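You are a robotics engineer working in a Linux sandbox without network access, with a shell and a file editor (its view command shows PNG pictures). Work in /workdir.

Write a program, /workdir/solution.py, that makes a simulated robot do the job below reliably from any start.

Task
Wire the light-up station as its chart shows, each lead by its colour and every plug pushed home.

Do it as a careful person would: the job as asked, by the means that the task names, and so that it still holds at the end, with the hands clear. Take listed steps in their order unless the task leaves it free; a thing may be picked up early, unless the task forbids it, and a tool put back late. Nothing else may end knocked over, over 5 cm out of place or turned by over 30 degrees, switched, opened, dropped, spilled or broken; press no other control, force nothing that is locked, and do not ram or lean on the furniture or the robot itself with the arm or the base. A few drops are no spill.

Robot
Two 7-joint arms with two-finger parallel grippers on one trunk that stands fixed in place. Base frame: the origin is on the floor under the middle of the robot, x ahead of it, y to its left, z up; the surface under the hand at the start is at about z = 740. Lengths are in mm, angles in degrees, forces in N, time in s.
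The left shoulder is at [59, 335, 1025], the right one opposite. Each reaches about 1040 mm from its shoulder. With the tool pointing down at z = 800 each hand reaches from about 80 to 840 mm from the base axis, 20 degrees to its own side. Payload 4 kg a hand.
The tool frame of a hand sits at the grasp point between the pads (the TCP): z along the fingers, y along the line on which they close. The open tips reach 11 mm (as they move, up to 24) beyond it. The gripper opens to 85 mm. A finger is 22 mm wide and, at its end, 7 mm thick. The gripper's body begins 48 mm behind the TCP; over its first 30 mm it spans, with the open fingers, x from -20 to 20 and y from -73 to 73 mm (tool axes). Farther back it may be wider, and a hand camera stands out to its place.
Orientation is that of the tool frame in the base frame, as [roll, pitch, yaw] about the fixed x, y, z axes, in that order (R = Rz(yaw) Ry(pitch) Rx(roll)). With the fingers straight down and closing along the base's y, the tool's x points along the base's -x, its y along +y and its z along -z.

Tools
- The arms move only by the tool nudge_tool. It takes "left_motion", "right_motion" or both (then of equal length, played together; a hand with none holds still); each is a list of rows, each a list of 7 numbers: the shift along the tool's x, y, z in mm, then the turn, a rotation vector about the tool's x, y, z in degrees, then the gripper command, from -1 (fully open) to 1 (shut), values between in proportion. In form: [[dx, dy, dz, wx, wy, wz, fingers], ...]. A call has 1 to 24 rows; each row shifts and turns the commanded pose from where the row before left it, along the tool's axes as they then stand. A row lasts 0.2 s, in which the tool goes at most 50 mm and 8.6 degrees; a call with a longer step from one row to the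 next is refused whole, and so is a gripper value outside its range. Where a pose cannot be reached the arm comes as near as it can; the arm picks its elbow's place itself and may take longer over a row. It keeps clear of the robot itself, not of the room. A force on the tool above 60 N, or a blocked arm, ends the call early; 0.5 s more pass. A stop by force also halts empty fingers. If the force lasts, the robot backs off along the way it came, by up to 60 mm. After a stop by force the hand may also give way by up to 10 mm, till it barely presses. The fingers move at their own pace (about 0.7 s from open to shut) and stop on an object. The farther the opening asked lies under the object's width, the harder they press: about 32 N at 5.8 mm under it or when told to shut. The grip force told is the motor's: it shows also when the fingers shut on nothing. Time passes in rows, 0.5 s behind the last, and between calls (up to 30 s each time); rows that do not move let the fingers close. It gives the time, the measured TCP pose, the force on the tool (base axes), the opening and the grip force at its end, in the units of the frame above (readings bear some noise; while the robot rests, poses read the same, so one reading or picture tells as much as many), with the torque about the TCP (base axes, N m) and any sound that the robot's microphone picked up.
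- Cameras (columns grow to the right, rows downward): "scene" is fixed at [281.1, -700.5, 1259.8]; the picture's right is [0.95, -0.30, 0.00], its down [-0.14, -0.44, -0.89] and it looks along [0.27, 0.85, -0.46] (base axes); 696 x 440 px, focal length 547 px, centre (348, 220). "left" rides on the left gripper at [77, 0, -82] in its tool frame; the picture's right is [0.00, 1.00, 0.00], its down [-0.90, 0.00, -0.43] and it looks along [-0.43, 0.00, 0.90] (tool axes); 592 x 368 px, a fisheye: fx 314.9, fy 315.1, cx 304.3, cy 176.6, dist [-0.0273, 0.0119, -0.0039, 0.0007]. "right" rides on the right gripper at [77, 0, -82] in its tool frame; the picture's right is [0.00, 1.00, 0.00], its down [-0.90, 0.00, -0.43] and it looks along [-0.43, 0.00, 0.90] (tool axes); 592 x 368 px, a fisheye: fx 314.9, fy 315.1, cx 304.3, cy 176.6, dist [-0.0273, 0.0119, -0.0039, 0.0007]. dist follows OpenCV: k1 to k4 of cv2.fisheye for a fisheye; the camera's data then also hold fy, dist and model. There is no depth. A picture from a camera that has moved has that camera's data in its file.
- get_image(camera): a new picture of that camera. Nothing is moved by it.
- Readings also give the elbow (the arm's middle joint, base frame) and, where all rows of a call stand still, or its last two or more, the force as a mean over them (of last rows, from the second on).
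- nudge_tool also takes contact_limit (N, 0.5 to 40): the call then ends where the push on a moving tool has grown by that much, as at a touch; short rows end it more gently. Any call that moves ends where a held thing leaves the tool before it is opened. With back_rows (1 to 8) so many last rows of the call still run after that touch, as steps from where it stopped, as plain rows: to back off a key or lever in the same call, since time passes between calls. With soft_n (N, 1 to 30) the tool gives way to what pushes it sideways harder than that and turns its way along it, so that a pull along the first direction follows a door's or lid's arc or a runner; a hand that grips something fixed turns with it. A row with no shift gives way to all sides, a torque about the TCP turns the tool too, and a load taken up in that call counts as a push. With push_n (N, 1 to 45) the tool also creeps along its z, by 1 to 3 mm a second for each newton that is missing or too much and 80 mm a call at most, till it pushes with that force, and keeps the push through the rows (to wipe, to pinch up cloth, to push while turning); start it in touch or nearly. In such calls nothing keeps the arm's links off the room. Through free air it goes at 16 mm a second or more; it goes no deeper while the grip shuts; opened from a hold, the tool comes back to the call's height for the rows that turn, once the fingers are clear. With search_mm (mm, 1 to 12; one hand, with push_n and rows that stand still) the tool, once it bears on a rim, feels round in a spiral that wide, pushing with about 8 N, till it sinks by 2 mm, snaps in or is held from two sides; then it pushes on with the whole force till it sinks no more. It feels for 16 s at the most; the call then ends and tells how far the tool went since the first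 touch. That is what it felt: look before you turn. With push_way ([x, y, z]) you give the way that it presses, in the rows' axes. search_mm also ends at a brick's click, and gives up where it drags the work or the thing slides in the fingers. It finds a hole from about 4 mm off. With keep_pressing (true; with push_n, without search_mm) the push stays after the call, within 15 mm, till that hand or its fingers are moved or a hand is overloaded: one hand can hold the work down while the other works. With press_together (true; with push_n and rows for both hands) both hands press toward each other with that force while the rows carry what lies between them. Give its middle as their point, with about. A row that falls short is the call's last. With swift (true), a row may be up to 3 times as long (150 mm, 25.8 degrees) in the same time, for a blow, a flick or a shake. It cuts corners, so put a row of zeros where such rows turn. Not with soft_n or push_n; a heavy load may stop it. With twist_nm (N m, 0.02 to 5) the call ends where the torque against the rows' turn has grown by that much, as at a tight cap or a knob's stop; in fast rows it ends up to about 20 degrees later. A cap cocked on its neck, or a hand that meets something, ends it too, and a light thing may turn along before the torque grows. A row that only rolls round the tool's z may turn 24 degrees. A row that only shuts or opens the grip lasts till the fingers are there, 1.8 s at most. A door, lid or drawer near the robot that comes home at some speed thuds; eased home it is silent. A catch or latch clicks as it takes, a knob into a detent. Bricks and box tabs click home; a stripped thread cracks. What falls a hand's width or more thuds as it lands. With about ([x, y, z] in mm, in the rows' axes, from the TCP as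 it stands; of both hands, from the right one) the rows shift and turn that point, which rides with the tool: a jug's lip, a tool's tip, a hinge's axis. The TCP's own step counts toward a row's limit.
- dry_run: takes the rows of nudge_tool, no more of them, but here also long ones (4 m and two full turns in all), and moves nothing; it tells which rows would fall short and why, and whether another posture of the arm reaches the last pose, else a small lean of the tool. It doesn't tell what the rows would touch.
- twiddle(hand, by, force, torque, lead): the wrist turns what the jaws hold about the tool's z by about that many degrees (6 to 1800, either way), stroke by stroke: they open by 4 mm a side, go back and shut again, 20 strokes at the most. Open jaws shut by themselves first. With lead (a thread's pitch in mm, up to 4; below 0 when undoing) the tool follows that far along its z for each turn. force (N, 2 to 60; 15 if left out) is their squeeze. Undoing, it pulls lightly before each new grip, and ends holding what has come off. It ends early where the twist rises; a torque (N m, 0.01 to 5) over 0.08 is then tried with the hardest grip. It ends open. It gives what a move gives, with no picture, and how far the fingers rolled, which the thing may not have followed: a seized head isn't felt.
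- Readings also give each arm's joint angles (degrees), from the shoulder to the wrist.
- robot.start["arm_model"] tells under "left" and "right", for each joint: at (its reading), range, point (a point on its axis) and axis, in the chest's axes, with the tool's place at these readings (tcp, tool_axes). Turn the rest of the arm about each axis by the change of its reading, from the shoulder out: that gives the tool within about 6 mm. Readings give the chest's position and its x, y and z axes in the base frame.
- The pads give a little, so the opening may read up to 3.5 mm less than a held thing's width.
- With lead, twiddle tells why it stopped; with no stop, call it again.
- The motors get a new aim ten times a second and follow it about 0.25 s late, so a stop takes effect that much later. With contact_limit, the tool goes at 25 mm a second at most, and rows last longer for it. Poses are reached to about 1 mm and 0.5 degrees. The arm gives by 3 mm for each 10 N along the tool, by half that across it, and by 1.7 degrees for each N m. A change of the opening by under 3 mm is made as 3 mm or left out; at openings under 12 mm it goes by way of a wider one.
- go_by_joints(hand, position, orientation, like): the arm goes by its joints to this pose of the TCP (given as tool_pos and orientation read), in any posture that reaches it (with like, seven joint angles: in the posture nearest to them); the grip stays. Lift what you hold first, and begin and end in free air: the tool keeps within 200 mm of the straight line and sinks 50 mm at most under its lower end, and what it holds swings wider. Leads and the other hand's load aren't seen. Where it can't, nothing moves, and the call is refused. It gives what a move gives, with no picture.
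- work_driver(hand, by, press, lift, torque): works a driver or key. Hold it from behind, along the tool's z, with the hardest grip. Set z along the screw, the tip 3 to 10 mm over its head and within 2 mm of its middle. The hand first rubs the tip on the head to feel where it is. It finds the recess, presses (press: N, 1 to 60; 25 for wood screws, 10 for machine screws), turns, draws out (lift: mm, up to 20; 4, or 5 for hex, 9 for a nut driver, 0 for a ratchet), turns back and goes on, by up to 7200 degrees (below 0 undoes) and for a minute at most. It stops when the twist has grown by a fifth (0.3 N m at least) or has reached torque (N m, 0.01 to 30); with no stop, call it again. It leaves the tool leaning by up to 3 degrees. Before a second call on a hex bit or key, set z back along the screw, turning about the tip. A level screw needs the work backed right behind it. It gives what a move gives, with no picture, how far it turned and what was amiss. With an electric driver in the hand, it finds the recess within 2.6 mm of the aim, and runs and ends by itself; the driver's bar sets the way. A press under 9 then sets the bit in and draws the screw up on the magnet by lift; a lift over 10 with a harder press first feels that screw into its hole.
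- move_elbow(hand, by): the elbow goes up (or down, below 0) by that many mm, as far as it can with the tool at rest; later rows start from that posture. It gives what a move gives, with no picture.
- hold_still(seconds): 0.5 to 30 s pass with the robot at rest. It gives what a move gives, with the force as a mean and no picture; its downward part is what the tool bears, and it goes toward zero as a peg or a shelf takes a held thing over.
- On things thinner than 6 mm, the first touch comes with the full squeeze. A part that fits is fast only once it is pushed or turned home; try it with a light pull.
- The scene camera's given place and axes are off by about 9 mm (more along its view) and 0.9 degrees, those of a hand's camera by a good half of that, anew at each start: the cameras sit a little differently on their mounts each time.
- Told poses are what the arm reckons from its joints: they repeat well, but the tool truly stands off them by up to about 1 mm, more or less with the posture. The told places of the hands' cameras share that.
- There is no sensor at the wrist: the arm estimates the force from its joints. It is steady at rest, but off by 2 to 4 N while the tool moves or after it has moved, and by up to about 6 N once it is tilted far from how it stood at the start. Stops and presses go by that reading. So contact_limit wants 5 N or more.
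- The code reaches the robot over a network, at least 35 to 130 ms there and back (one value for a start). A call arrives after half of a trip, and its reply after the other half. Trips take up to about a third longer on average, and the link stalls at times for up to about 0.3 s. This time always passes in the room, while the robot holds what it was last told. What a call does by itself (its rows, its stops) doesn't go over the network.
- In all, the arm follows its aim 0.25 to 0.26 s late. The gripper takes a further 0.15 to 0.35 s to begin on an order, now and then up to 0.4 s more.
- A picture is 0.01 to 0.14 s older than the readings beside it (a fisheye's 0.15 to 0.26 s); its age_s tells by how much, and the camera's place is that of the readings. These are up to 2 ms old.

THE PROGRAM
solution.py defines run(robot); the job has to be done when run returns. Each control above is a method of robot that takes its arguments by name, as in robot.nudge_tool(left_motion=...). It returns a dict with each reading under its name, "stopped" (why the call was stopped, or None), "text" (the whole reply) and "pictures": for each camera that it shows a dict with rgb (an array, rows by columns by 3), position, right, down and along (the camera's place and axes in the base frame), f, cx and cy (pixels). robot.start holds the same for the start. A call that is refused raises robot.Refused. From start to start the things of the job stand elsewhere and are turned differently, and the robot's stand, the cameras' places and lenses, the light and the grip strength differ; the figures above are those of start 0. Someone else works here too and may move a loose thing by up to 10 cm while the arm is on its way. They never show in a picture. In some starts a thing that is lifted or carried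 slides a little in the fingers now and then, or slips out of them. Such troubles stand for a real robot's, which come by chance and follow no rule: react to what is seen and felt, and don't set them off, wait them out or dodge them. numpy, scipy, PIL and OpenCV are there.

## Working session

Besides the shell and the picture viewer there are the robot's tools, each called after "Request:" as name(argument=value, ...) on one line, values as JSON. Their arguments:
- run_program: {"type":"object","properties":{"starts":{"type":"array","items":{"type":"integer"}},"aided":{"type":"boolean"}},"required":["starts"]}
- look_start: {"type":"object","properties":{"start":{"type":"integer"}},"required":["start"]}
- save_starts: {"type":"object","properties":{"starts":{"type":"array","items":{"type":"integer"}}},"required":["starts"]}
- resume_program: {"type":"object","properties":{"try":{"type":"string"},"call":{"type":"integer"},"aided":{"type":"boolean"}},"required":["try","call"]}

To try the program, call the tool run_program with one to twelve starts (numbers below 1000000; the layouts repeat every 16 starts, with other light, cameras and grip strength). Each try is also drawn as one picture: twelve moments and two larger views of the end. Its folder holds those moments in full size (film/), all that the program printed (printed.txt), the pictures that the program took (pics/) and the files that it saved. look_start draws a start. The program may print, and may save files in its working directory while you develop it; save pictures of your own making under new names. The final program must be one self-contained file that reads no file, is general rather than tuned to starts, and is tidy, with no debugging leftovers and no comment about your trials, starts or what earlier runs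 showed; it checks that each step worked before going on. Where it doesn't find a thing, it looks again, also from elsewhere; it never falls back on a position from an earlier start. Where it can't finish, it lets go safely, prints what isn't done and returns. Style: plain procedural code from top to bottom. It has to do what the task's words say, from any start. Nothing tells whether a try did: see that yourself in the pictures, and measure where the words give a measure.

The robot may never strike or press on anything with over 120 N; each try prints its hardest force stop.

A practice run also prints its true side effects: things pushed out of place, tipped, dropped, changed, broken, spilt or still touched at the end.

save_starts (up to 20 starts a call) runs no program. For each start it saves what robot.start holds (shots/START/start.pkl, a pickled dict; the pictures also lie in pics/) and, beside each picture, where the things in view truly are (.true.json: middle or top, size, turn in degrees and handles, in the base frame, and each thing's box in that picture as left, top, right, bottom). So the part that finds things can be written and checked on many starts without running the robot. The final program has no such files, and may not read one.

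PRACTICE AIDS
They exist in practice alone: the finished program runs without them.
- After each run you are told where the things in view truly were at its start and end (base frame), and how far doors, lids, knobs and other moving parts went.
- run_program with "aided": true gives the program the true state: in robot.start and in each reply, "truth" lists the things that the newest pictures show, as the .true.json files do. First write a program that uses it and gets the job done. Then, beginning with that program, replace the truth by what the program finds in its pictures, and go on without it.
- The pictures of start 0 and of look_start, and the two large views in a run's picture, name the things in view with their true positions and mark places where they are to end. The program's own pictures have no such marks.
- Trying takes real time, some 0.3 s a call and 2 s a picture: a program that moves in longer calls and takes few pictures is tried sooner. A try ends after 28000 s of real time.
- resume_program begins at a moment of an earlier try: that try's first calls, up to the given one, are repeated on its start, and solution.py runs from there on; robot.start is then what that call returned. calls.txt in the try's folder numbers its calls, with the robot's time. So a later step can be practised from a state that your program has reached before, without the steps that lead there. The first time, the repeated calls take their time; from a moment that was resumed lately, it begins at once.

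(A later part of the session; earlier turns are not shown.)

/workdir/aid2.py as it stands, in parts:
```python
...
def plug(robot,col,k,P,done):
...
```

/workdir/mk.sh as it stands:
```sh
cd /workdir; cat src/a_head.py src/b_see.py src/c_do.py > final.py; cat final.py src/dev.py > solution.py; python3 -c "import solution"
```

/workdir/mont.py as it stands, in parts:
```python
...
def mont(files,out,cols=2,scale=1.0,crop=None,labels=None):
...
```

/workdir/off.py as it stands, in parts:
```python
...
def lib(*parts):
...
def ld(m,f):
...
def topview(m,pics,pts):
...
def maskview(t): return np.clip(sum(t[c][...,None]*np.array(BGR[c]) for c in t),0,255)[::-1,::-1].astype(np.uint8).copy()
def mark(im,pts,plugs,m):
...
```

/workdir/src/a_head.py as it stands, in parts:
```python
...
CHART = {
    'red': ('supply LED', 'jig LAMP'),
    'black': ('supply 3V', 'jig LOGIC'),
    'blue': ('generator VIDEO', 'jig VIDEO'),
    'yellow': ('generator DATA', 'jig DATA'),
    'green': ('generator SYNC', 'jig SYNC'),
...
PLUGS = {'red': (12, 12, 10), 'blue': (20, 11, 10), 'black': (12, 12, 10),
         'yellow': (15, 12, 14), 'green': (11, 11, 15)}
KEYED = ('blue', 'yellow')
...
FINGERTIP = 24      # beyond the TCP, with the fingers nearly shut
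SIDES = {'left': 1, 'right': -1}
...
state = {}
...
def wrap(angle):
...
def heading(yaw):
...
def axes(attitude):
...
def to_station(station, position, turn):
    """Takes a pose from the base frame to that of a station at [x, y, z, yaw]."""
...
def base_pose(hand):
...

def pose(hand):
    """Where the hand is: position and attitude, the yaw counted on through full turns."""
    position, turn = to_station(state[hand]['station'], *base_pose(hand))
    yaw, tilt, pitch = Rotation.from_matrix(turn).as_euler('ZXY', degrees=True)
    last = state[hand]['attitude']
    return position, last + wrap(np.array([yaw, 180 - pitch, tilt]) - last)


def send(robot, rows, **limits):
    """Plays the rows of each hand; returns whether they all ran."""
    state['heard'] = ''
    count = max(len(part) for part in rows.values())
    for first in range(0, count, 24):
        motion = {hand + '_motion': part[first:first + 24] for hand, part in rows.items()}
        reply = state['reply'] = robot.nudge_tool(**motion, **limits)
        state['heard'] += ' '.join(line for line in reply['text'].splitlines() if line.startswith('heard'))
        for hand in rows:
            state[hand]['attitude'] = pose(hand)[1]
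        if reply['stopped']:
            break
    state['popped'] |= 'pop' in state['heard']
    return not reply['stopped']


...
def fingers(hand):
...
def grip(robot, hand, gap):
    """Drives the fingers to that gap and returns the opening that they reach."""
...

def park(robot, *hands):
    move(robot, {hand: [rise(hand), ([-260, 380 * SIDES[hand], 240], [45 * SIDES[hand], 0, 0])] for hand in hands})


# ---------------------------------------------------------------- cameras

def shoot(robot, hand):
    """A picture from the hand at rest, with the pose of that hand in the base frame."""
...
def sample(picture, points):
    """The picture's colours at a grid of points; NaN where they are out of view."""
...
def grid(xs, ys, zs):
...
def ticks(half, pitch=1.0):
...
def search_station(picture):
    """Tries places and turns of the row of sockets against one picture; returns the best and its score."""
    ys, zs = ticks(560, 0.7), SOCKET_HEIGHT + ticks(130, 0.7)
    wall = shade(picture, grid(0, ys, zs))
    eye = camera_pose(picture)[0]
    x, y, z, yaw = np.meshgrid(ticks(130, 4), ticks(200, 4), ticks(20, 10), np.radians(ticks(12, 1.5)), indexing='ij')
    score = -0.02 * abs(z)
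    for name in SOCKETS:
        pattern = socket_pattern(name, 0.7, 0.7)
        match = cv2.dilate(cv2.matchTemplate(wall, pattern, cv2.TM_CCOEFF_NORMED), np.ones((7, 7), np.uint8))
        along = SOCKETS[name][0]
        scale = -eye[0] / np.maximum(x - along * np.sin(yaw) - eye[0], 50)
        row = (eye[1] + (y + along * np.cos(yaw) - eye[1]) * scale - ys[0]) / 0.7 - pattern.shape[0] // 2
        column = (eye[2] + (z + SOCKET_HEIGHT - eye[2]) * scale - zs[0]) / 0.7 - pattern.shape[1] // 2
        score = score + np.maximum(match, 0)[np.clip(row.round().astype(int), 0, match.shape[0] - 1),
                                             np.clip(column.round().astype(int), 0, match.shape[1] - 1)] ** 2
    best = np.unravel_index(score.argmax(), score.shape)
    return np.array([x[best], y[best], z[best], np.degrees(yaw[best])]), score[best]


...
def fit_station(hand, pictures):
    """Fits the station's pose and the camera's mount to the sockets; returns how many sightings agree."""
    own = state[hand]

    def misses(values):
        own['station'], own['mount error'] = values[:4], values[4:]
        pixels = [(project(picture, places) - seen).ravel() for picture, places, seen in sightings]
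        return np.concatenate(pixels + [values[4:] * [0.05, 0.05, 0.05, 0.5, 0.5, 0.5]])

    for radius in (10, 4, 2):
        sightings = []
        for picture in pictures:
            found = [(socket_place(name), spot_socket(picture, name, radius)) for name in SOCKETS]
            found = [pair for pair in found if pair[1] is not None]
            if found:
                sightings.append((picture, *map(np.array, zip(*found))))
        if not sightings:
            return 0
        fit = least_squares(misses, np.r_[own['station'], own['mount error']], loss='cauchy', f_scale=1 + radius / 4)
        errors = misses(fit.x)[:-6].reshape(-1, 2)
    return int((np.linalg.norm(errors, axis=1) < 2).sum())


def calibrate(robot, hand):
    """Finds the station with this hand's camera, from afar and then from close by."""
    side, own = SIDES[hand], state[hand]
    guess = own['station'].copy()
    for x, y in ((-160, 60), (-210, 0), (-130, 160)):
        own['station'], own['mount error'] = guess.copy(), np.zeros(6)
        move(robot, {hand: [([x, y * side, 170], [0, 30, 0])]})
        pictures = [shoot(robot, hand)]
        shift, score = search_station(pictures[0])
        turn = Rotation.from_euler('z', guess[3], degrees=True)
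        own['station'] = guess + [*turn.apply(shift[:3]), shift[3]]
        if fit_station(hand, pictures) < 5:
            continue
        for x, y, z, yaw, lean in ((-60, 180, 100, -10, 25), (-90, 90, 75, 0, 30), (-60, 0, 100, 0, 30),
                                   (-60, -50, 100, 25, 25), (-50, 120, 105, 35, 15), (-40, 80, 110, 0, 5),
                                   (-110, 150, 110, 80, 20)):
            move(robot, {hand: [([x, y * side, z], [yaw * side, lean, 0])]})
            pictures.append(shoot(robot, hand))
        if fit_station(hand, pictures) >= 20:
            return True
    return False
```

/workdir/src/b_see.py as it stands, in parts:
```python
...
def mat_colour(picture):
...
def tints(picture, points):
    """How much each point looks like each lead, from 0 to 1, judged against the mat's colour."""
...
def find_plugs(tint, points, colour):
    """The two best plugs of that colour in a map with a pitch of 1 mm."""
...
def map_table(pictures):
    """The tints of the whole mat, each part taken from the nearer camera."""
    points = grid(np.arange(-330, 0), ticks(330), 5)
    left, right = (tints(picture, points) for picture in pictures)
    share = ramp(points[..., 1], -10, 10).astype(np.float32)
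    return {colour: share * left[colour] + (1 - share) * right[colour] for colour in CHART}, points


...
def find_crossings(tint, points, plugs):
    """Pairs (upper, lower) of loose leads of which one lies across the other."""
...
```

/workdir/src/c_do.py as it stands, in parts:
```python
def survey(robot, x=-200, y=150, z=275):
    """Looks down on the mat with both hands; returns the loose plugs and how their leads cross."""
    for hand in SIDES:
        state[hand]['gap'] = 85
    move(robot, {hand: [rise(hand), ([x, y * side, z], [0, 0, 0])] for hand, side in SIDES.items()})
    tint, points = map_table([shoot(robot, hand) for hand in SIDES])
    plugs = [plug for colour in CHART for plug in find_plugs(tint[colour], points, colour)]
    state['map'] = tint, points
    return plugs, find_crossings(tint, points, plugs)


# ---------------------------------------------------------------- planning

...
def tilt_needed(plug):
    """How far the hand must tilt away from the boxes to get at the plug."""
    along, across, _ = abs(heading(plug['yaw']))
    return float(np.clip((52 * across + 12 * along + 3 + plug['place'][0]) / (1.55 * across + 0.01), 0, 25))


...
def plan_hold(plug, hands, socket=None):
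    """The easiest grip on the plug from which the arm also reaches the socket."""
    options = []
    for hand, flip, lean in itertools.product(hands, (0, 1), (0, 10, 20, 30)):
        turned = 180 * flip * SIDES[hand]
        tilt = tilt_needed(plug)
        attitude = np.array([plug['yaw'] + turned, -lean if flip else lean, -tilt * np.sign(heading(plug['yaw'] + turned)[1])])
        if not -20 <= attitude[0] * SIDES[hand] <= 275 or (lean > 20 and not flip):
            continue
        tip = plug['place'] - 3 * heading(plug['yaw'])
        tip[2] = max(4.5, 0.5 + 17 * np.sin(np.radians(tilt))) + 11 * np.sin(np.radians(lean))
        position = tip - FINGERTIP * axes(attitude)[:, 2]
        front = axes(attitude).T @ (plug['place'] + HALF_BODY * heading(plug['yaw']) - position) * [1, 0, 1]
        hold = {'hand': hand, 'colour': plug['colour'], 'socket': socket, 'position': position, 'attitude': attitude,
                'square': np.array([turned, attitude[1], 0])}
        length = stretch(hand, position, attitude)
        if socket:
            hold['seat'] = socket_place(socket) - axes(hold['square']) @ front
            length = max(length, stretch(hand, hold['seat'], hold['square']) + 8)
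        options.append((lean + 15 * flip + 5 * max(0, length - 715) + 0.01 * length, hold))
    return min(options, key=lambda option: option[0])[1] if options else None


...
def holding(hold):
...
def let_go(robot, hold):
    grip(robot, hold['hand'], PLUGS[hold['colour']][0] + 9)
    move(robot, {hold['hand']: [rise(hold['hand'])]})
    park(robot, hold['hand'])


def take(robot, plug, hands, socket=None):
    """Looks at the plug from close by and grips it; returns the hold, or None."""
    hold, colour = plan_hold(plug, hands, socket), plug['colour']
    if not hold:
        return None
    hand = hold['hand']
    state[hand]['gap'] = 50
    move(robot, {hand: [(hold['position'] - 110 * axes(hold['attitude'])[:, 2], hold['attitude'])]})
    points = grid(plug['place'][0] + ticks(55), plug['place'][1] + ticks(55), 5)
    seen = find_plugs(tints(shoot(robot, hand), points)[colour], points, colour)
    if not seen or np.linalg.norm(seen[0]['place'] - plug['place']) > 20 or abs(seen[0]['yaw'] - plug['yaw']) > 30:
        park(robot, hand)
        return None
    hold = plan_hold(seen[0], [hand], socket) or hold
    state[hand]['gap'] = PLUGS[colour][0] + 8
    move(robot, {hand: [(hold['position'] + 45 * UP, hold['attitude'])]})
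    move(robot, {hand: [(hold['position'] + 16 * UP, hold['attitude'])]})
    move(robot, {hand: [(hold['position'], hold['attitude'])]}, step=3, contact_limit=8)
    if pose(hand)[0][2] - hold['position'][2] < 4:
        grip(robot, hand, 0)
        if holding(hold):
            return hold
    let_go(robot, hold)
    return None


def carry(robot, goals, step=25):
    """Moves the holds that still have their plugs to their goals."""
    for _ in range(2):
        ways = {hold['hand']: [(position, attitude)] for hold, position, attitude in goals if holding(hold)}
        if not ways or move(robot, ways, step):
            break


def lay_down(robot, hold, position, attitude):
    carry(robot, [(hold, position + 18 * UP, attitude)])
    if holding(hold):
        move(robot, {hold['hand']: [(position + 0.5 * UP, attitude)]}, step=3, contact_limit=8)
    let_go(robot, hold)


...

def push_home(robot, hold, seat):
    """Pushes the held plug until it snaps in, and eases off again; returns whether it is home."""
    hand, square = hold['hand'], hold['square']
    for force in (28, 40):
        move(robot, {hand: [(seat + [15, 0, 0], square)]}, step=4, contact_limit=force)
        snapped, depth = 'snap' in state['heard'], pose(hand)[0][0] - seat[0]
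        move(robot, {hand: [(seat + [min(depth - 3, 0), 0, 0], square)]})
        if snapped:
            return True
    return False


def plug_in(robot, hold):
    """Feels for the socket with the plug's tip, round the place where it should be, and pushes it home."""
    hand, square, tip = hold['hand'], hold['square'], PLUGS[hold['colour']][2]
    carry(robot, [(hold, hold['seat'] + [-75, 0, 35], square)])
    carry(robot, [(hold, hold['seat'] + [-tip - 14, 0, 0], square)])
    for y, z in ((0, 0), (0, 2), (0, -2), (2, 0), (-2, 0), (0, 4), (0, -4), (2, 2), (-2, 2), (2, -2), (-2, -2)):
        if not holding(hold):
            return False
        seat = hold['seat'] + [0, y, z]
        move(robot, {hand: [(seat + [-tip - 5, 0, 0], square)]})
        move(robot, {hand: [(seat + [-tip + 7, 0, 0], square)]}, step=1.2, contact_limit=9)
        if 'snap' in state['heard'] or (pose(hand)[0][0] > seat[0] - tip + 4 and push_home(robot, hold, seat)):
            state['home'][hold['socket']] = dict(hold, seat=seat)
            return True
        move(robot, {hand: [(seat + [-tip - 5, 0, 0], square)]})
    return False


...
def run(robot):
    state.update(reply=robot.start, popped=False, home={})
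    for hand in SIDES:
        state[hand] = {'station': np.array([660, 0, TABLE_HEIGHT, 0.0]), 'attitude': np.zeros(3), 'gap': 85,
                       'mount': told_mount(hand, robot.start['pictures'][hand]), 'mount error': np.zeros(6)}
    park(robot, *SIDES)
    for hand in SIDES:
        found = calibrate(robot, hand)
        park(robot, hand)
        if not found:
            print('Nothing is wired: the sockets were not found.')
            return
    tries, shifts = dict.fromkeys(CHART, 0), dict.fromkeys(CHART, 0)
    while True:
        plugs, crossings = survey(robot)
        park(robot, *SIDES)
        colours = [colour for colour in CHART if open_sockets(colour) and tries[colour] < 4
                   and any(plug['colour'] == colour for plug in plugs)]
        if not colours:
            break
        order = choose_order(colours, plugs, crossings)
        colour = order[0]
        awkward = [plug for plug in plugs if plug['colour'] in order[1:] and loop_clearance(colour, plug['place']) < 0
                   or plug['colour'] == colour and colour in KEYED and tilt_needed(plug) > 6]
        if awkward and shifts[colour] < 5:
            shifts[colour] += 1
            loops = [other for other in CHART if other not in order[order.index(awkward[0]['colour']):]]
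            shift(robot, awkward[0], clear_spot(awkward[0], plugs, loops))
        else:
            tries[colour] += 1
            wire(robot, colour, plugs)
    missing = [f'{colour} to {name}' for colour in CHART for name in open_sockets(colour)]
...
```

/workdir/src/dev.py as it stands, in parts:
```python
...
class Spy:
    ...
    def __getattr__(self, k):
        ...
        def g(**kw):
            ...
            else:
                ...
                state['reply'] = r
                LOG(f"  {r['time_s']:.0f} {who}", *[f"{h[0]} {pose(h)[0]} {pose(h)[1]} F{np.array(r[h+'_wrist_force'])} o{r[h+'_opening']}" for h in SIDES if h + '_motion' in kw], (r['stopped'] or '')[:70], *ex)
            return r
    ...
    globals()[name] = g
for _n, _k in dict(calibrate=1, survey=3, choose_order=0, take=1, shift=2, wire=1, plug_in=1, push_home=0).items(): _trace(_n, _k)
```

Request:
run_program(starts=[1], aided=true)

```text
start 1: the program ran to its end; ended at 52 s after 42 calls; force stops 0; side effects: none; picture: runs/013_start1/film.png
truly, at the start (base frame, mm): red lead middle [630.0, -17.0, 742.0]; red plug middle [637.0, 185.0, 746.0], turned -2.0 degrees; red plug middle [621.0, -218.0, 746.0], turned 178.0 degrees; blue lead middle [548.0, 16.0, 742.0]; blue plug middle [547.0, 217.0, 745.0], turned 0.0 degrees; blue plug middle [547.0, -185.0, 745.0], turned -180.0 degrees; black lead middle [515.0, -3.0, 742.0]; black plug middle [515.0, 199.0, 746.0], turned 0.0 degrees; black plug middle [514.0, -204.0, 746.0], turned 180.0 degrees; yellow lead middle [473.0, 48.0, 742.0]; yellow plug middle [475.0, 251.0, 746.0], turned -1.0 degrees; yellow plug middle [469.0, -155.0, 746.0], turned 179.0 degrees; green lead middle [412.0,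 -38.0, 742.0]; green plug middle [422.0, 165.0, 745.0], turned -3.0 degrees; green plug middle [400.0, -241.0, 745.0], turned 177.0 degrees; brass guide plate middle [500.0, -445.0, 744.0], turned -86.0 degrees
truly, at the end (base frame, mm): red lead middle [630.0, -17.0, 742.0]; red plug middle [637.0, 185.0, 746.0], turned -2.0 degrees; red plug middle [621.0, -218.0, 746.0], turned 178.0 degrees; blue lead middle [548.0, 16.0, 742.0]; blue plug middle [547.0, 217.0, 745.0], turned 0.0 degrees; blue plug middle [547.0, -185.0, 745.0], turned -180.0 degrees; black lead middle [515.0, -3.0, 742.0]; black plug middle [515.0, 199.0, 746.0], turned 0.0 degrees; black plug middle [514.0, -204.0, 746.0], turned 180.0 degrees; yellow lead middle [473.0, 48.0, 742.0]; yellow plug middle [475.0, 251.0, 746.0], turned -1.0 degrees; yellow plug middle [469.0, -155.0, 746.0], turned 179.0 degrees; green lead middle [412.0, -38.0, 742.0]; green plug middle [422.0, 165.0, 745.0], turned -3.0 degrees; green plug middle [400.0, -241.0, 745.0], turned 177.0 degrees; brass guide plate middle [500.0, -445.0, 744.0], turned -86.0 degrees
[[-0.1 -0.3  0.3  0.1  0.3 -0.6 -0.2 -0.2 -0.3  0.3  0.3 -0.2  0.3 -0.4  0.  -0.   0.5  0.5  0.5  0.1  0.6  0.2  0.1  0.4  1.1  0.2  0.3  0.4 -0.1  0.2  0.1 -0.1  0.3  0.6  0.5 -0.1  0.6 -0.3  0.1
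  -0.2]
 [-0.3  0.7 -0.2 -0.5 -0.2 -0.2  0.4 -0.7 -0.  -0.1 -0.3  0.   0.4  0.5 -0.2  0.4  0.1  0.8  0.7  0.3  0.7 -0.   0.7 -0.5  0.9 -0.  -0.1  0.1 -0.1  0.2  0.   0.4  0.   0.1 -0.4 -0.4 -0.6 -0.6 -0.2
  -0.4]
 [-0.1 -0.5 -0.5 -0.5 -0.2  0.1 -0.   0.3 -0.4  0.8  0.2  1.2  0.3  0.1  0.7  0.1  0.5  0.5  0.7  0.4  0.9  0.7  0.4  0.7  0.3  0.6  0.7  0.1  0.3  0.3  0.3  0.7  0.5 -0.5  0.3 -0.3 -0.4 -0.5 -0.4
  -0.2]]
[-180.0, 0.0, -179.9]
['time_s: 49.5', 'left hand out of reach, approached as far as the arm can: row 5 (row 5: joint 6 at its end (1 is at the shoulder); short by 37.0 mm and 0.0 degrees)', "left joints allow a turn about the tool's z of: [0.0, -340.0]"] [191.1  -0.8  84.6]
['time_s: 52.4', "left joints allow a turn about the tool's z of: [60.0, -360.0]"] [11.8 -0.6  4.7]
```

```bash
cd /workdir; cat > ed.py <<'E'
import re
def sub(f,a,b):
    s=open(f'/workdir/src/{f}.py').read(); assert s.count(a)==1,(s.count(a),a); open(f'/workdir/src/{f}.py','w').write(s.replace(a,b))
def fn(f,name,new):
    s=open(f'/workdir/src/{f}.py').read(); a=s.index(f'def {name}('); m=re.search(r'\n\n\n(?=\S)',s[a:]); b=a+m.start() if m else len(s.rstrip('\n'))
    open(f'/workdir/src/{f}.py','w').write(s[:a]+new.strip('\n')+s[b:])
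E
python3 - <<'E'
from ed import *
fn('a_head','pose','''
def pose(hand):
    """Where the hand is: position and attitude, the yaw counted on through full turns."""
    position, turn = to_station(state[hand]['station'], *base_pose(hand))
    yaw, tilt, pitch = Rotation.from_matrix(turn).as_euler('ZXY', degrees=True)
    aimed = state[hand]['aim'][1]
    return position, aimed + wrap(np.array([yaw, 180 - pitch, tilt]) - aimed)
''')
fn('a_head','send','''
def send(robot, rows, **limits):
    """Plays the rows of each hand; returns whether they all ran."""
    reply = state['reply'] = robot.nudge_tool(**{hand + '_motion': part for hand, part in rows.items()}, **limits)
    state['heard'] += ' '.join(line for line in reply['text'].splitlines() if line.startswith('heard'))
    return not reply['stopped'] and 'out of reach' not in reply['text']
''')
fn('a_head','move','''
def move(robot, goals, step=40, **limits):
    """Moves the hands together, each straight to its (position, attitude); returns whether they got there."""
    starts = {hand: np.concatenate(state[hand]['aim']) for hand in goals}
    ways = {hand: np.concatenate(goals[hand]) - starts[hand] for hand in goals}
    count = 1 + int(max(max(np.linalg.norm(way[:3]) / step, np.abs(way[3:]).sum() / 7.5) for way in ways.values()))
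    rows = {hand: [] for hand in goals}
    for hand, way in ways.items():
        turns = [axes(starts[hand][3:] + way[3:] * i / count) for i in range(count + 1)]
        for before, after in zip(turns, turns[1:]):
            twist = Rotation.from_matrix(before.T @ after).as_rotvec(degrees=True)
            rows[hand].append([*(before.T @ way[:3] / count).tolist(), *twist.tolist(), fingers(hand)])
    for first in range(0, count, 24):
        arrived = send(robot, {hand: part[first:first + 24] for hand, part in rows.items()}, **limits)
        for hand, way in ways.items():
            aim = starts[hand] + way * min(1, (first + 24) / count)
            state[hand]['aim'] = aim[:3], aim[3:]
            # Rows go on from the commanded pose; the reading only corrects its drift, or replaces it after a stop.
            trust = 1 if not arrived else 0 if limits else min(0.7, np.linalg.norm(way[:3]) / 150)
            state[hand]['aim'] = tuple(np.split(aim + trust * (np.concatenate(pose(hand)) - aim), 2))
        if not arrived:
            return False
    return True
''')
fn('a_head','rise','''
def rise(robot, *hands):
    """Lifts those hands that are low straight up, clear of the boxes."""
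    low = {hand: state[hand]['aim'] for hand in hands if state[hand]['aim'][0][2] < 115}
    if low:
        move(robot, {hand: ([*position[:2], 130], attitude) for hand, (position, attitude) in low.items()})
''')
fn('a_head','park','''
def park(robot, *hands):
    rise(robot, *hands)
    move(robot, {hand: ([-240, 330 * SIDES[hand], 240], [45 * SIDES[hand], 0, 0]) for hand in hands})
''')
fn('a_head','calibrate','''
def calibrate(robot, hand):
    """Finds the station with this hand's camera, from afar and then from close by."""
    side, own = SIDES[hand], state[hand]
    guess = own['station'].copy()
    for x, y in ((-160, 60), (-210, 0), (-130, 160)):
        own['station'], own['mount error'] = guess.copy(), np.zeros(6)
        own['aim'] = pose(hand)
        move(robot, {hand: ([x, y * side, 170], [0, 30, 0])})
        pictures = [shoot(robot, hand)]
        own['station'] = guess + search_station(pictures[0])
        if fit_station(hand, pictures) < 5:
            continue
        for x, y, z, yaw, lean in CLOSE_VIEWS:
            move(robot, {hand: ([x, y * side, z], [yaw * side, lean, 0])})
            pictures.append(shoot(robot, hand))
        if fit_station(hand, pictures) >= 20:
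            return True
    return False
''')
sub('a_head',"""    return np.array([x[best], y[best], z[best], np.degrees(yaw[best])]), score[best]""","""    return np.array([x[best], y[best], z[best], np.degrees(yaw[best])])""")
sub('a_head',"returns the best and its score.","returns the best.")
sub('a_head',"""    return int((np.linalg.norm(errors""","""    own['aim'] = pose(hand)
    return int((np.linalg.norm(errors""")
sub('a_head',"""UP = np""","""# Poses (x, y, z, yaw, lean) of the left hand for measuring the sockets; the right hand mirrors them.
CLOSE_VIEWS = ((-60, -50, 100, 25, 25), (-60, 0, 100, 0, 30), (-90, 90, 75, 0, 30), (-60, 180, 100, -10, 25),
               (-40, 80, 110, 0, 5), (-50, 120, 105, 35, 15), (-110, 150, 110, 80, 20))
UP = np""")
sub('b_see',"ticks(330), 5)","ticks(330), 6)")
fn('c_do','survey','''
def survey(robot, x=-200, y=150, z=275):
    """Looks down on the mat with both hands; returns the loose plugs and how their leads cross."""
    rise(robot, *SIDES)
    for hand in SIDES:
        state[hand]['gap'] = 85
    move(robot, {hand: ([x, y * side, z], [0, 0, 0]) for hand, side in SIDES.items()})
    tint, points = state['map'] = map_table([shoot(robot, hand) for hand in SIDES])
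    plugs = [plug for colour in CHART for plug in find_plugs(tint[colour], points, colour)]
    park(robot, *SIDES)
    return plugs, find_crossings(tint, points, plugs)
''')
sub('c_do',"(52 * across + 12 * along + 3 + plug['place'][0]) / (1.55 * across + 0.01), 0, 25)","(50 * across + 12 * along + 2 + plug['place'][0]) / (1.55 * across + 0.01), 0, 30)")
sub('c_do',"max(4.5, 0.5 + 17 * np.sin(np.radians(tilt))) + 11","4.5 + 11")
sub('c_do',"""    move(robot, {hold['hand']: [rise(hold['hand'])]})
""","")
fn('c_do','take','''
def take(robot, plug, hands, socket=None):
    """Looks at the plug from close by and grips it; returns the hold, or None."""
    hold, colour = plan_hold(plug, hands, socket), plug['colour']
    if not hold:
        return None
    hand = hold['hand']
    state[hand]['gap'] = 50
    move(robot, {hand: (hold['position'] - 110 * axes(hold['attitude'])[:, 2], hold['attitude'])})
    points = grid(plug['place'][0] + ticks(55), plug['place'][1] + ticks(55), 6)
    seen = find_plugs(tints(shoot(robot, hand), points)[colour], points, colour)
    if not seen or np.linalg.norm(seen[0]['place'] - plug['place']) > 20 or abs(seen[0]['yaw'] - plug['yaw']) > 30:
        park(robot, hand)
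        return None
    hold = plan_hold(seen[0], [hand], socket) or hold
    state[hand]['gap'] = PLUGS[colour][0] + 8
    move(robot, {hand: (hold['position'] + 50 * UP, hold['attitude'])})
    move(robot, {hand: (hold['position'], hold['attitude'])}, step=4, contact_limit=9)
    if pose(hand)[0][2] - hold['position'][2] < 4:
        grip(robot, hand, 0)
        if holding(hold):
            return hold
    let_go(robot, hold)
    return None


def rake(robot, plug):
    """Hooks the shut fingers behind the cord of a plug that lies by the boxes and draws it forward."""
    hand = 'left' if plug['place'][1] > 0 else 'right'
    attitude = np.array([90, 0, -27]) * SIDES[hand]
    tip = plug['place'] - 30 * heading(plug['yaw'])
    tip[0], tip[2] = min(tip[0] + 17, -10), 4.5
    position = tip - FINGERTIP * axes(attitude)[:, 2]
    state[hand]['gap'] = 0
    move(robot, {hand: (position + [-15, 0, 110], attitude)})
    move(robot, {hand: (position + 50 * UP, attitude)})
    move(robot, {hand: (position, attitude)}, step=4, contact_limit=7)
    position = pose(hand)[0] + [-45 - tip[0], 0, 0]
    move(robot, {hand: (position, attitude)}, step=4, contact_limit=10)
    move(robot, {hand: (position + [5, 0, 0], attitude)})
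    park(robot, hand)
''')
sub('c_do',"{hold['hand']: [(position, attitude)] for hold","{hold['hand']: (position, attitude) for hold")
sub('c_do',"{hold['hand']: [(position + 0.5 * UP, attitude)]}","{hold['hand']: (position + 0.5 * UP, attitude)}")
fn('c_do','push_home','''
def push_home(robot, hold, seat):
    """Pushes the held plug at the socket, harder once its tip is in, and eases off; returns whether it snapped in."""
    hand, square = hold['hand'], hold['square']
    state['heard'] = ''
    for beyond, force in ((10, 18), (17, 35), (25, 40)):
        move(robot, {hand: (seat + [beyond, 0, 0], square)}, step=2.5, contact_limit=force)
        position = pose(hand)[0]
        if 'snap' in state['heard'] or position[0] < seat[0] - PLUGS[hold['colour']][2] + 4.5:
            break
    move(robot, {hand: (position - [1, 0, 0], square)})
    return 'snap' in state['heard']
''')
fn('c_do','plug_in','''
def plug_in(robot, hold):
    """Feels for the socket with the plug's tip, round the place where it should be, and pushes it home."""
    hand, square, tip = hold['hand'], hold['square'], PLUGS[hold['colour']][2]
    carry(robot, [(hold, hold['seat'] + [-75, 0, 35], square)])
    carry(robot, [(hold, hold['seat'] + [-tip - 14, 0, 0], square)])
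    for y, z in ((0, 0), (0, 2), (0, -2), (2, 0), (-2, 0), (0, 4), (0, -4), (2, 2), (-2, 2), (2, -2), (-2, -2)):
        if not holding(hold):
            return False
        seat = hold['seat'] + [0, y, z]
        move(robot, {hand: (seat + [-tip - 5, 0, 0], square)})
        if push_home(robot, hold, seat):
            state['home'][hold['socket']] = dict(hold, seat=pose(hand)[0])
            return True
        move(robot, {hand: (seat + [-tip - 5, 0, 0], square)})
    return False
''')
sub('c_do',"popped=False, home={}","heard='', home={}")
sub('c_do',"'attitude': np.zeros(3), 'gap': 85,","'aim': (None, np.zeros(3)), 'gap': 85,")
sub('c_do',"""    park(robot, *SIDES)
    for hand in SIDES:
        found""","""        state[hand]['aim'] = pose(hand)
    park(robot, *SIDES)
    for hand in SIDES:
        found""")
sub('c_do',"""survey(robot)
        park(robot, *SIDES)
""","""survey(robot)
""")
sub('c_do',"""< 0
                   or plug['colour'] == colour and colour in KEYED and tilt_needed(plug) > 6]
        if awkward and shifts[colour] < 5:
""","""< 0]
        cramped = [plug for plug in awkward + [plug for plug in plugs if plug['colour'] == colour]
                   if tilt_needed(plug) > (6 if plug['colour'] in KEYED or tries[colour] else 22)]
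        if cramped and shifts[colour] < 6:
            shifts[colour] += 1
            rake(robot, cramped[0])
        elif awkward and shifts[colour] < 6:
""")
sub('dev',"shift=2,","shift=2, rake=1,")
sub('dev',"f\"{h[0]} {pose(h)[0]} {pose(h)[1]}","f\"{h[0]} {pose(h)[0]} {(pose(h)[1]+180)%360-180}")
E
sh mk.sh
cat > rv.py <<'E'
"""review: python3 rv.py runs/NNN_startS  -> mosaics of surveys + brief log"""
from off import *
import re
m=lib('a_head','b_see')
def views(d,sel=None,mask=False):
    F=sorted(glob.glob(d+'/p*_survey_*.pkl')); out=[]
    for i in range(0,len(F)-1,2):
        if sel and i//2 not in sel and i//2-len(F)//2 not in sel: continue
        pics=[ld(m,f) for f in F[i:i+2]]; pts=m.grid(np.arange(-300,30),m.ticks(320),6)
        im=topview(m,pics,pts)
        if mask:
            t,p2=m.map_table(pics); b=maskview(t); mark(b,p2,[p for c in t for p in m.find_plugs(t[c],p2,c)],m); out.append((b,''))
        out.append((im,d.split('/')[-1]+f' s{i//2}'))
    return out
if __name__=='__main__':
    ds=[a for a in sys.argv[1:] if a.startswith('runs')]; sel=[int(a) for a in sys.argv[1:] if re.fullmatch(r'-?\d+',a)]
    V=[v for d in ds for v in views(d,sel,'m' in sys.argv)]
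    cols=4 if len(V)>6 else 3 if len(V)>4 else 2
    mont([v[0] for v in V],'v/a.png',cols,{4:.62,3:.8,2:1.0}[cols],labels=[v[1] for v in V])
E
cat > br.py <<'E'
"""brief of logs"""
import sys,re,glob
for d in sorted(x for a in sys.argv[1:] for x in glob.glob(a)):
    out=[]; n=0
    for l in open(d+'/log.txt'):
        l=l.strip()
        if l.startswith('= station'): out.append('['+' '.join(l.split('[')[1].split(']')[0].split())+']')
        elif l.startswith('< survey'):
            x=re.findall(r'\[(\w+) (\w+)\]',l); out.append(f"s{n}:{l.count('(')}"+''.join(f' {a}>{b}' for a,b in x)); n+=1
        elif l.startswith('> wire'): out.append(l.split()[2].upper())
        elif l.startswith('> shift'): out.append('shift'+re.sub(r'\.\d*','',' '.join(l[7:].split())))
        elif l.startswith('> rake'): out.append('rake'+re.sub(r'\.\d*','',' '.join(l[6:].split())))
        elif l.startswith('> ') and l.split()[1] in('recheck','roll_over','reseat'): out.append(l.split()[1])
        elif l=='< take None': out.append('TAKE-FAIL')
        elif l=='< push_home False': out.append('x')
        elif l=='< push_home True': out.append('+')
        elif l=='< plug_in False': out.append('PLUG-FAIL')
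        elif l.startswith('! '): out.append(l)
        for k,v in (('pop','POP'),('thud','THUD'),('left the tool','LEFT'),('blocked','BLOCKED'),('passed its limit','60N'),('out of reach','REACH')):
            if k in l: out.append(f'<{v} {l.split()[0]} {l.split()[1]}>')
    print(d.split('/')[-1],' '.join(out))
E
```

```text
(no output)
```

Request:
run_program(starts=[1,0,2], aided=true)

```text
start 1: the program ran to its end; ended at 407 s after 286 calls; force stops 0; side effects: none; picture: runs/014_start1/film.png
truly, at the start (base frame, mm): red lead middle [630.0, -17.0, 742.0]; red plug middle [637.0, 185.0, 746.0], turned -2.0 degrees; red plug middle [621.0, -218.0, 746.0], turned 178.0 degrees; blue lead middle [548.0, 16.0, 742.0]; blue plug middle [547.0, 217.0, 745.0], turned 0.0 degrees; blue plug middle [547.0, -185.0, 745.0], turned -180.0 degrees; black lead middle [515.0, -3.0, 742.0]; black plug middle [515.0, 199.0, 746.0], turned 0.0 degrees; black plug middle [514.0, -204.0, 746.0], turned 180.0 degrees; yellow lead middle [473.0, 48.0, 742.0]; yellow plug middle [475.0, 251.0, 746.0], turned -1.0 degrees; yellow plug middle [469.0, -155.0, 746.0], turned 179.0 degrees; green lead middle [412.0, -38.0, 742.0]; green plug middle [422.0, 165.0, 745.0], turned -3.0 degrees; green plug middle [400.0, -241.0, 745.0], turned 177.0 degrees; brass guide plate middle [500.0, -445.0, 744.0], turned -86.0 degrees
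truly, at the end (base frame, mm): red lead middle [541.0, 119.0, 757.0]; red plug middle [646.0, 175.0, 776.0], turned -90.0 degrees; red plug middle [646.0, 66.0, 776.0], turned -90.0 degrees; blue lead middle [540.0, -96.0, 758.0]; blue plug middle [646.0, -66.0, 776.0], turned -90.0 degrees; blue plug middle [646.0, -130.0, 776.0], turned -90.0 degrees; black lead middle [540.0, 163.0, 759.0]; black plug middle [646.0, 217.0, 776.0], turned -90.0 degrees; black plug middle [646.0, 110.0, 776.0], turned -90.0 degrees; yellow lead middle [543.0, -98.0, 760.0]; yellow plug middle [648.0, -22.0, 776.0], turned -90.0 degrees; yellow plug middle [648.0, -172.0, 776.0], turned -90.0 degrees; green lead middle [567.0, -117.0, 767.0]; green plug middle [648.0, 22.0, 776.0], turned -90.0 degrees; green plug middle [648.0, -256.0, 776.0], turned -90.0 degrees; brass guide plate middle [500.0, -445.0, 744.0], turned -86.0 degrees
All five leads are plugged in.

start 0: the program ran to its end; ended at 553 s after 387 calls; force stops 0; side effects: none; picture: runs/014_start0/film.png
truly, at the start (base frame, mm): red lead middle [613.0, -26.0, 742.0]; red plug middle [619.0, 176.0, 746.0], turned -2.0 degrees; red plug middle [607.0, -227.0, 746.0], turned 178.0 degrees; blue lead middle [532.0, -34.0, 744.0]; blue plug middle [537.0, 166.0, 746.0], turned -4.0 degrees; blue plug middle [527.0, -235.0, 745.0], turned 176.0 degrees; black lead middle [541.0, 62.0, 742.0]; black plug middle [598.0, 252.0, 746.0], turned -13.0 degrees; black plug middle [505.0, -134.0, 746.0], turned 179.0 degrees; yellow lead middle [466.0, 35.0, 742.0]; yellow plug middle [462.0, 238.0, 746.0], turned 1.0 degrees; yellow plug middle [469.0, -168.0, 746.0], turned -179.0 degrees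; green lead middle [419.0, 46.0, 742.0]; green plug middle [401.0, 249.0, 745.0], turned 5.0 degrees; green plug middle [435.0, -157.0, 745.0], turned -175.0 degrees; brass guide plate middle [500.0, -445.0, 744.0], turned -86.0 degrees
truly, at the end (base frame, mm): red lead middle [540.0, 121.0, 757.0]; red plug middle [645.0, 175.0, 776.0], turned -90.0 degrees; red plug middle [646.0, 66.0, 776.0], turned -90.0 degrees; blue lead middle [522.0, 56.0, 744.0]; blue plug middle [530.0, 255.0, 745.0], turned -6.0 degrees; blue plug middle [526.0, -145.0, 745.0], turned -176.0 degrees; black lead middle [537.0, 33.0, 742.0]; black plug middle [591.0, 227.0, 746.0], turned -18.0 degrees; black plug middle [503.0, -165.0, 746.0], turned 177.0 degrees; yellow lead middle [543.0, -98.0, 758.0]; yellow plug middle [648.0, -22.0, 776.0], turned -90.0 degrees; yellow plug middle [648.0, -172.0, 776.0], turned -90.0 degrees; green lead middle [567.0, -118.0, 767.0]; green plug middle [648.0, 22.0, 776.0], turned -90.0 degrees; green plug middle [648.0, -256.0, 776.0], turned -90.0 degrees; brass guide plate middle [500.0, -445.0, 744.0], turned -86.0 degrees
Not plugged in: black to supply 3V, black to jig LOGIC, blue to generator VIDEO, blue to jig VIDEO

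start 2: the program ran to its end; ended at 364 s after 246 calls; force stops 0; side effects: none; picture: runs/014_start2/film.png
truly, at the start (base frame, mm): red lead middle [619.0, 96.0, 742.0]; red plug middle [606.0, 297.0, 746.0], turned 3.0 degrees; red plug middle [630.0, -105.0, 746.0], turned -177.0 degrees; blue lead middle [562.0, 81.0, 742.0]; blue plug middle [566.0, 282.0, 745.0], turned -1.0 degrees; blue plug middle [557.0, -120.0, 745.0], turned 179.0 degrees; black lead middle [505.0, 134.0, 742.0]; black plug middle [499.0, 335.0, 746.0], turned 2.0 degrees; black plug middle [510.0, -67.0, 746.0], turned -178.0 degrees; yellow lead middle [459.0, 105.0, 742.0]; yellow plug middle [458.0, 308.0, 746.0], turned 0.0 degrees; yellow plug middle [459.0, -98.0, 746.0], turned -180.0 degrees; green lead middle [415.0, 125.0, 742.0]; green plug middle [417.0, 328.0, 745.0], turned -1.0 degrees; green plug middle [411.0, -79.0, 745.0], turned 179.0 degrees; brass guide plate middle [500.0, -345.0, 744.0], turned -86.0 degrees
truly, at the end (base frame, mm): red lead middle [540.0, 220.0, 758.0]; red plug middle [646.0, 275.0, 776.0], turned -90.0 degrees; red plug middle [646.0, 166.0, 776.0], turned -91.0 degrees; blue lead middle [540.0, 4.0, 758.0]; blue plug middle [646.0, 34.0, 776.0], turned -90.0 degrees; blue plug middle [646.0, -30.0, 776.0], turned -90.0 degrees; black lead middle [540.0, 264.0, 757.0]; black plug middle [646.0, 317.0, 775.0], turned -90.0 degrees; black plug middle [646.0, 210.0, 776.0], turned -91.0 degrees; yellow lead middle [543.0, 1.0, 759.0]; yellow plug middle [648.0, 78.0, 775.0], turned -90.0 degrees; yellow plug middle [648.0, -72.0, 776.0], turned -90.0 degrees; green lead middle [567.0, -18.0, 767.0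]; green plug middle [648.0, 122.0, 776.0], turned -90.0 degrees; green plug middle [648.0, -156.0, 776.0], turned -90.0 degrees; brass guide plate middle [500.0, -345.0, 744.0], turned -86.0 degrees
All five leads are plugged in.
```

```bash
cd /workdir; python3 br.py 'runs/014*'
```

```text
014_start0 [659.8 -0. 739.5 0.] [659.8 -0.6 740.3 -0.1] s0:10 blue>black shift(black [-154 -134] -92 0) [-155 -165 6] s1:10 black>blue shift(blue [-122 166] 84 0) [-130 255 5] s2:10 blue>black RED + + s3:10 blue>black BLUE TAKE-FAIL s4:10 blue>black BLUE TAKE-FAIL s5:10 blue>black BLUE TAKE-FAIL s6:10 blue>black BLUE TAKE-FAIL s7:10 blue>black BLACK TAKE-FAIL s8:10 blue>black BLACK TAKE-FAIL s9:10 blue>black BLACK TAKE-FAIL s10:10 blue>black BLACK TAKE-FAIL s11:10 blue>black YELLOW + + s12:10 blue>black GREEN + + s13:10 blue>black
014_start1 [659.6 0.4 739.9 0.1] [659.6 -0.2 739.5 -0.1] s0:10 RED TAKE-FAIL s1:10 rake(red [ -38 -219] -88 0) s2:10 rake(red [-21 183] 84 0) s3:10 RED + + s4:10 BLUE + + s5:10 BLACK + + s6:10 black>red YELLOW + + s7:10 black>red GREEN + + s8:10 black>red
014_start2 [659.5 100.1 739.4 0.1] [659.9 99.8 739.7 0.] s0:10 BLUE + + s1:10 RED + + s2:10 BLACK + + s3:10 black>red YELLOW + + s4:10 black>red GREEN + + s5:10 black>red
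```

```bash
cd /workdir; awk '/> wire blue/{f=1} f' runs/014_start0/log.txt | cut -c1-200 | head -10; awk '/> wire black/{f=1} f' runs/014_start0/log.txt | cut -c1-200 | head -10;  awk '/> wire red/{f=1} f' runs/014_start1/log.txt | cut -c1-200 | head -10; grep '< survey' runs/014_start2/log.txt | tail -1; python3 rv.py runs/014_start0 runs/014_start2 1 3 -1 m
```

```text
> wire blue
> take (blue [-130.  256.] 80.0 0.95)
  173 take l [-134.5  230.1  137.8] [80.2 10.3  0. ] F[0.2 1.2 0.5] o50.0 
  pic 29 take left
  176 take l [-130.3  248.9   80.6] [83.9  9.7 -0.2] F[0.9 1.4 0.5] o28.0 
  179 take l [-130.5  248.7   29.8] [83.8  9.8  0.3] F[1.9 1.5 1.4] o28.0 
  180 take l [-130.7  248.5   30.8] [83.8  9.8  0.3] F[2.1 1.4 1.3] o20.0 
< take <l blue jig VIDEO [84. 10. -0.]>
> take (blue [-134. -145.] -88.0 0.94)
  183 take r [-134.4 -143.1  138.3] [-87.9   0.    0.1] F[-0.9  0.6 -1.9] o50.4 
> wire black
> take (black [-69. 227.] 68.0 0.94)
  307 take l [-69.2 225.  138. ] [68.  0.  0.] F[ 1.4  2.2 -0.8] o50.0 
  pic 45 take left
  309 take l [-69.8 224.5  78.5] [72.2  0.  -0.2] F[2.1 2.1 0.6] o20.0 
  312 take l [-69.6 224.3  29.1] [72.2  0.   0.3] F[2.3 0.1 1.3] o20.0 
  314 take l [-69.5 224.3  29.1] [72.2  0.   0.3] F[2.3 0.3 1.3] o12.0 
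< take <l black supply 3V [72.  0. -0.]>
> take (black [-155. -165.] -92.0 0.71)
  316 take r [-154.1 -138.8  137.8] [-92.2  10.3   0. ] F[ 1.2  0.4 -1.1] o50.4 
> wire red
> take (red [-21. 184.] 84.0 0.76)
  66 take l [-68.4 186.2 130.1] [ 83.7   0.1 -20.8] F[-2.6 -1.8  0.3] o50.5 
  pic 19 take left
  69 take l [-29.7 182.6  77. ] [ 84.2   0.1 -20.4] F[-0.1 -0.7  1.9] o20.5 
  72 take l [-29.2 182.7  34.1] [ 83.9   0.1 -21.2] F[-1.1  0.5  0.6] o20.5 stopped in row 13 (left hand): the force on the tool changed by as muc
  73 let_go l [-29.7 182.6  34.1] [ 83.7   0.2 -20.7] F[-0.8 -0.6  0.4] o20.5 
  74 rise l [-29.1 183.3 130.3] [ 83.9   0.1 -20.6] F[-0.8  0.5  0.5] o20.5 
  77 park l [-238.9  330.   239.9] [45.   0.  -0.4] F[ 0.5 -1.   0.2] o20.5 
< take None
< survey [[(red [-14.  59.] 0.0 0.69) (red [-14. 178.] 0.0 0.69) (black [-14. 223.] 0.0 0.58) (black [-14. 107.] 4.0 0.57) (blue [-14. -58.] -4.0 0.58) (blue [ -13. -128.] 4.0 0.56) (yellow [ -14. -174.] 0.0 0.66) (yellow [-14. -11.] 0.0 0.63) (green [ -14. -264.] -4.0 0.76) (green [-14.  10.] 4.0 0.75)] [[black red]]]
```

View /workdir/v/a.png

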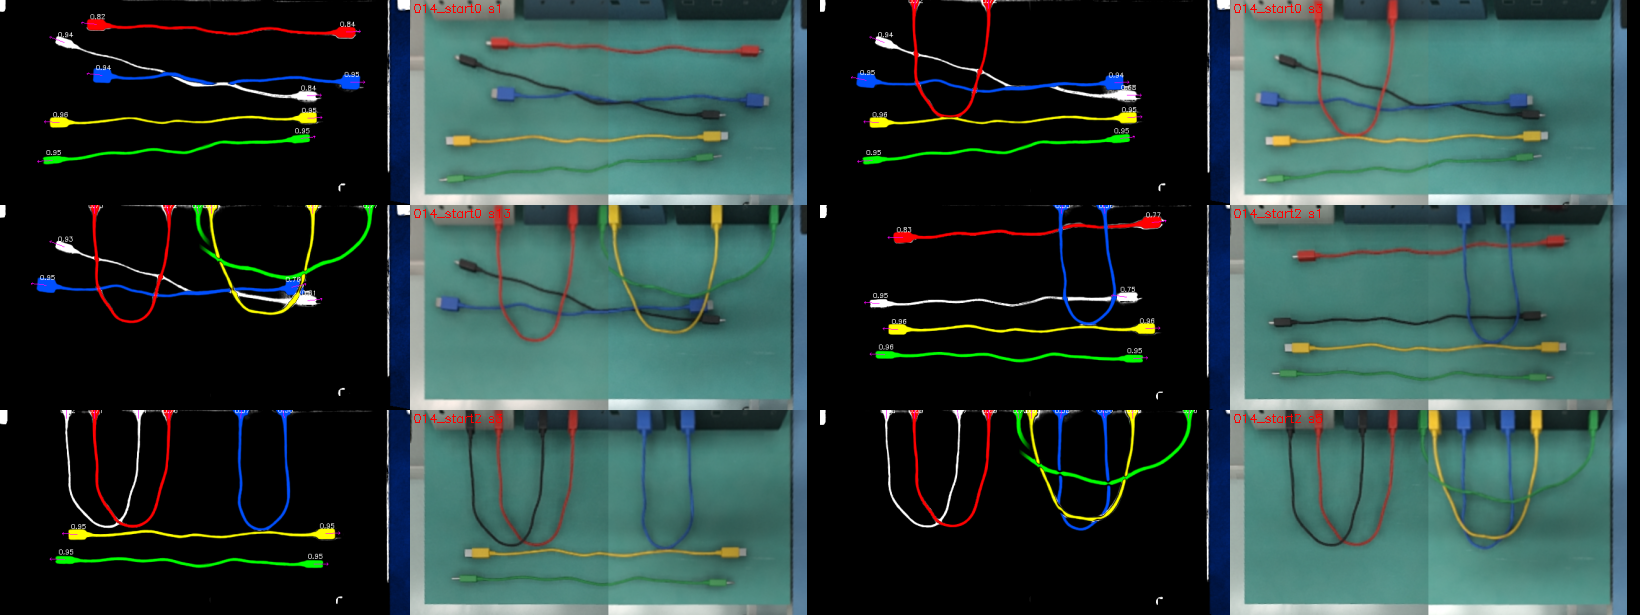

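```bash
cd /workdir; grep '< survey' runs/014_start1/log.txt | sed -n '2,4p' | cut -c1-90; grep -A9 '> rake' runs/014_start1/log.txt | tail -9 | cut -c1-150; grep -B1 -A4 '> push_home' runs/014_start2/log.txt | head -14 | cut -c1-150
cat > t3.py <<'E'
from off import *
np.set_printoptions(precision=2,suppress=True,linewidth=200)
m=lib('a_head','b_see')
F=sorted(glob.glob('runs/014_start0/p*_survey_*.pkl')); pics=[ld(m,f) for f in F[6:8]]
p=pics[1]; pts=m.grid(np.arange(-180,-140,2),-168,6)
L=np.log((m.sample(p,pts[None])[0]+2)/(m.mat_colour(p)+2)); print(L[:,1],L[:,0]-L[:,1],L[:,2]-L[:,1],sep='\n')
ims=[np.ascontiguousarray(q['rgb'].astype(np.uint8)[...,::-1]) for q in pics]
ims+=[ld(m,f)['rgb'].astype(np.uint8)[...,::-1].copy() for f in (glob.glob('runs/014_start0/p030*')[0],glob.glob('runs/014_start1/p019*')[0])]
mont(ims,'v/a.png',2,1.0)
E
python3 t3.py
```

```text
< survey [[(red [ -38. -219.] -88.0 0.79) (red [-21. 184.] 84.0 0.75) (black [-144.  198.]
< survey [[(red [ -68. -213.] -104.0 0.85) (red [-21. 183.] 84.0 0.75) (black [-143.  198.
< survey [[(red [ -68. -213.] -104.0 0.85) (red [-55. 182.] 100.0 0.85) (black [-143.  198
  106 rake l [-35.9 153.5 135.3] [ 89.8   0.1 -26.6] F[-1.2  0.1  1.4] o0.0 
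  107 rake l [-21.1 152.1  75.6] [ 89.9   0.  -27.2] F[-0.5 -1.  -0.3] o0.0 
  110 rake l [-20.8 152.7  26.5] [ 89.8   0.  -27.2] F[ 0.2 -0.5  2.1] o0.0 
  112 rake l [-55.  151.4  27.3] [ 89.8   0.  -27.2] F[-0.2 -0.9 -1. ] o0.0 
  113 rake l [-50.  152.   27.5] [ 89.9   0.  -27.2] F[-0.9 -0.6  0.9] o0.0 
  114 rise l [-50.1 151.9 130.7] [ 89.9   0.  -27.2] F[-0.5 -1.5 -0.4] o0.0 
  117 park l [-239.9  329.1  240.6] [45.1  0.1 -0.2] F[ 1.  -1.  -0.4] o0.0 
< rake None
> survey
  95 plug_in r [ -32.5 -130.1   59.6] [-0.2 -0.2  0.1] F[-0.4  0.  -1.3] o20.0 
> push_home
  98 push_home r [ -16.  -129.5   59. ] [ 0.3 -1.  -0.5] F[-16.8  -3.6   4. ] o20.0  heard: snap
  98 push_home r [ -16.4 -129.6   58.6] [-0.   0.3  0. ] F[ 2.4  1.3 -2.6] o20.0 
< push_home True
< plug_in True
--
  108 plug_in l [-32.6 -65.7  58.7] [ 0.   0.  -0.3] F[ 0.  -0.6 -2. ] o20.0 
> push_home
  111 push_home l [-20.4 -66.3  60.2] [-0.2 -0.5 -0.1] F[-1.2  1.3  1.2] o20.0 stopped in row 10 (left hand): the force on the tool changed by as muc
  113 push_home l [-16.  -66.5  60.1] [-0.2 -1.5  0.5] F[-30.3   8.3  11.9] o20.0  heard: snap
  114 push_home l [-16.8 -66.1  59.6] [ 0.1  0.4 -0.2] F[ 1.  -0.3 -0.5] o20.0 
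< push_home True
--
[-0.55 -0.56 -0.53 -0.52 -0.56 -0.59 -0.6  -0.62 -0.73 -1.46 -1.34 -1.04 -1.05 -1.07 -1.07 -1.08 -0.89 -0.74 -0.71 -0.69]
[ 0.22  0.01 -0.01 -0.01  0.03  0.01  0.02  0.02  0.11 -0.04  0.4   0.56  0.55  0.53  0.55  0.43  0.22  0.07  0.02  0.08]
[-0.14 -0.01 -0.   -0.01 -0.   -0.02 -0.02 -0.01  0.   -0.    0.05  0.08  0.07  0.05  0.06  0.05  0.03  0.    0.01  0.02]
```

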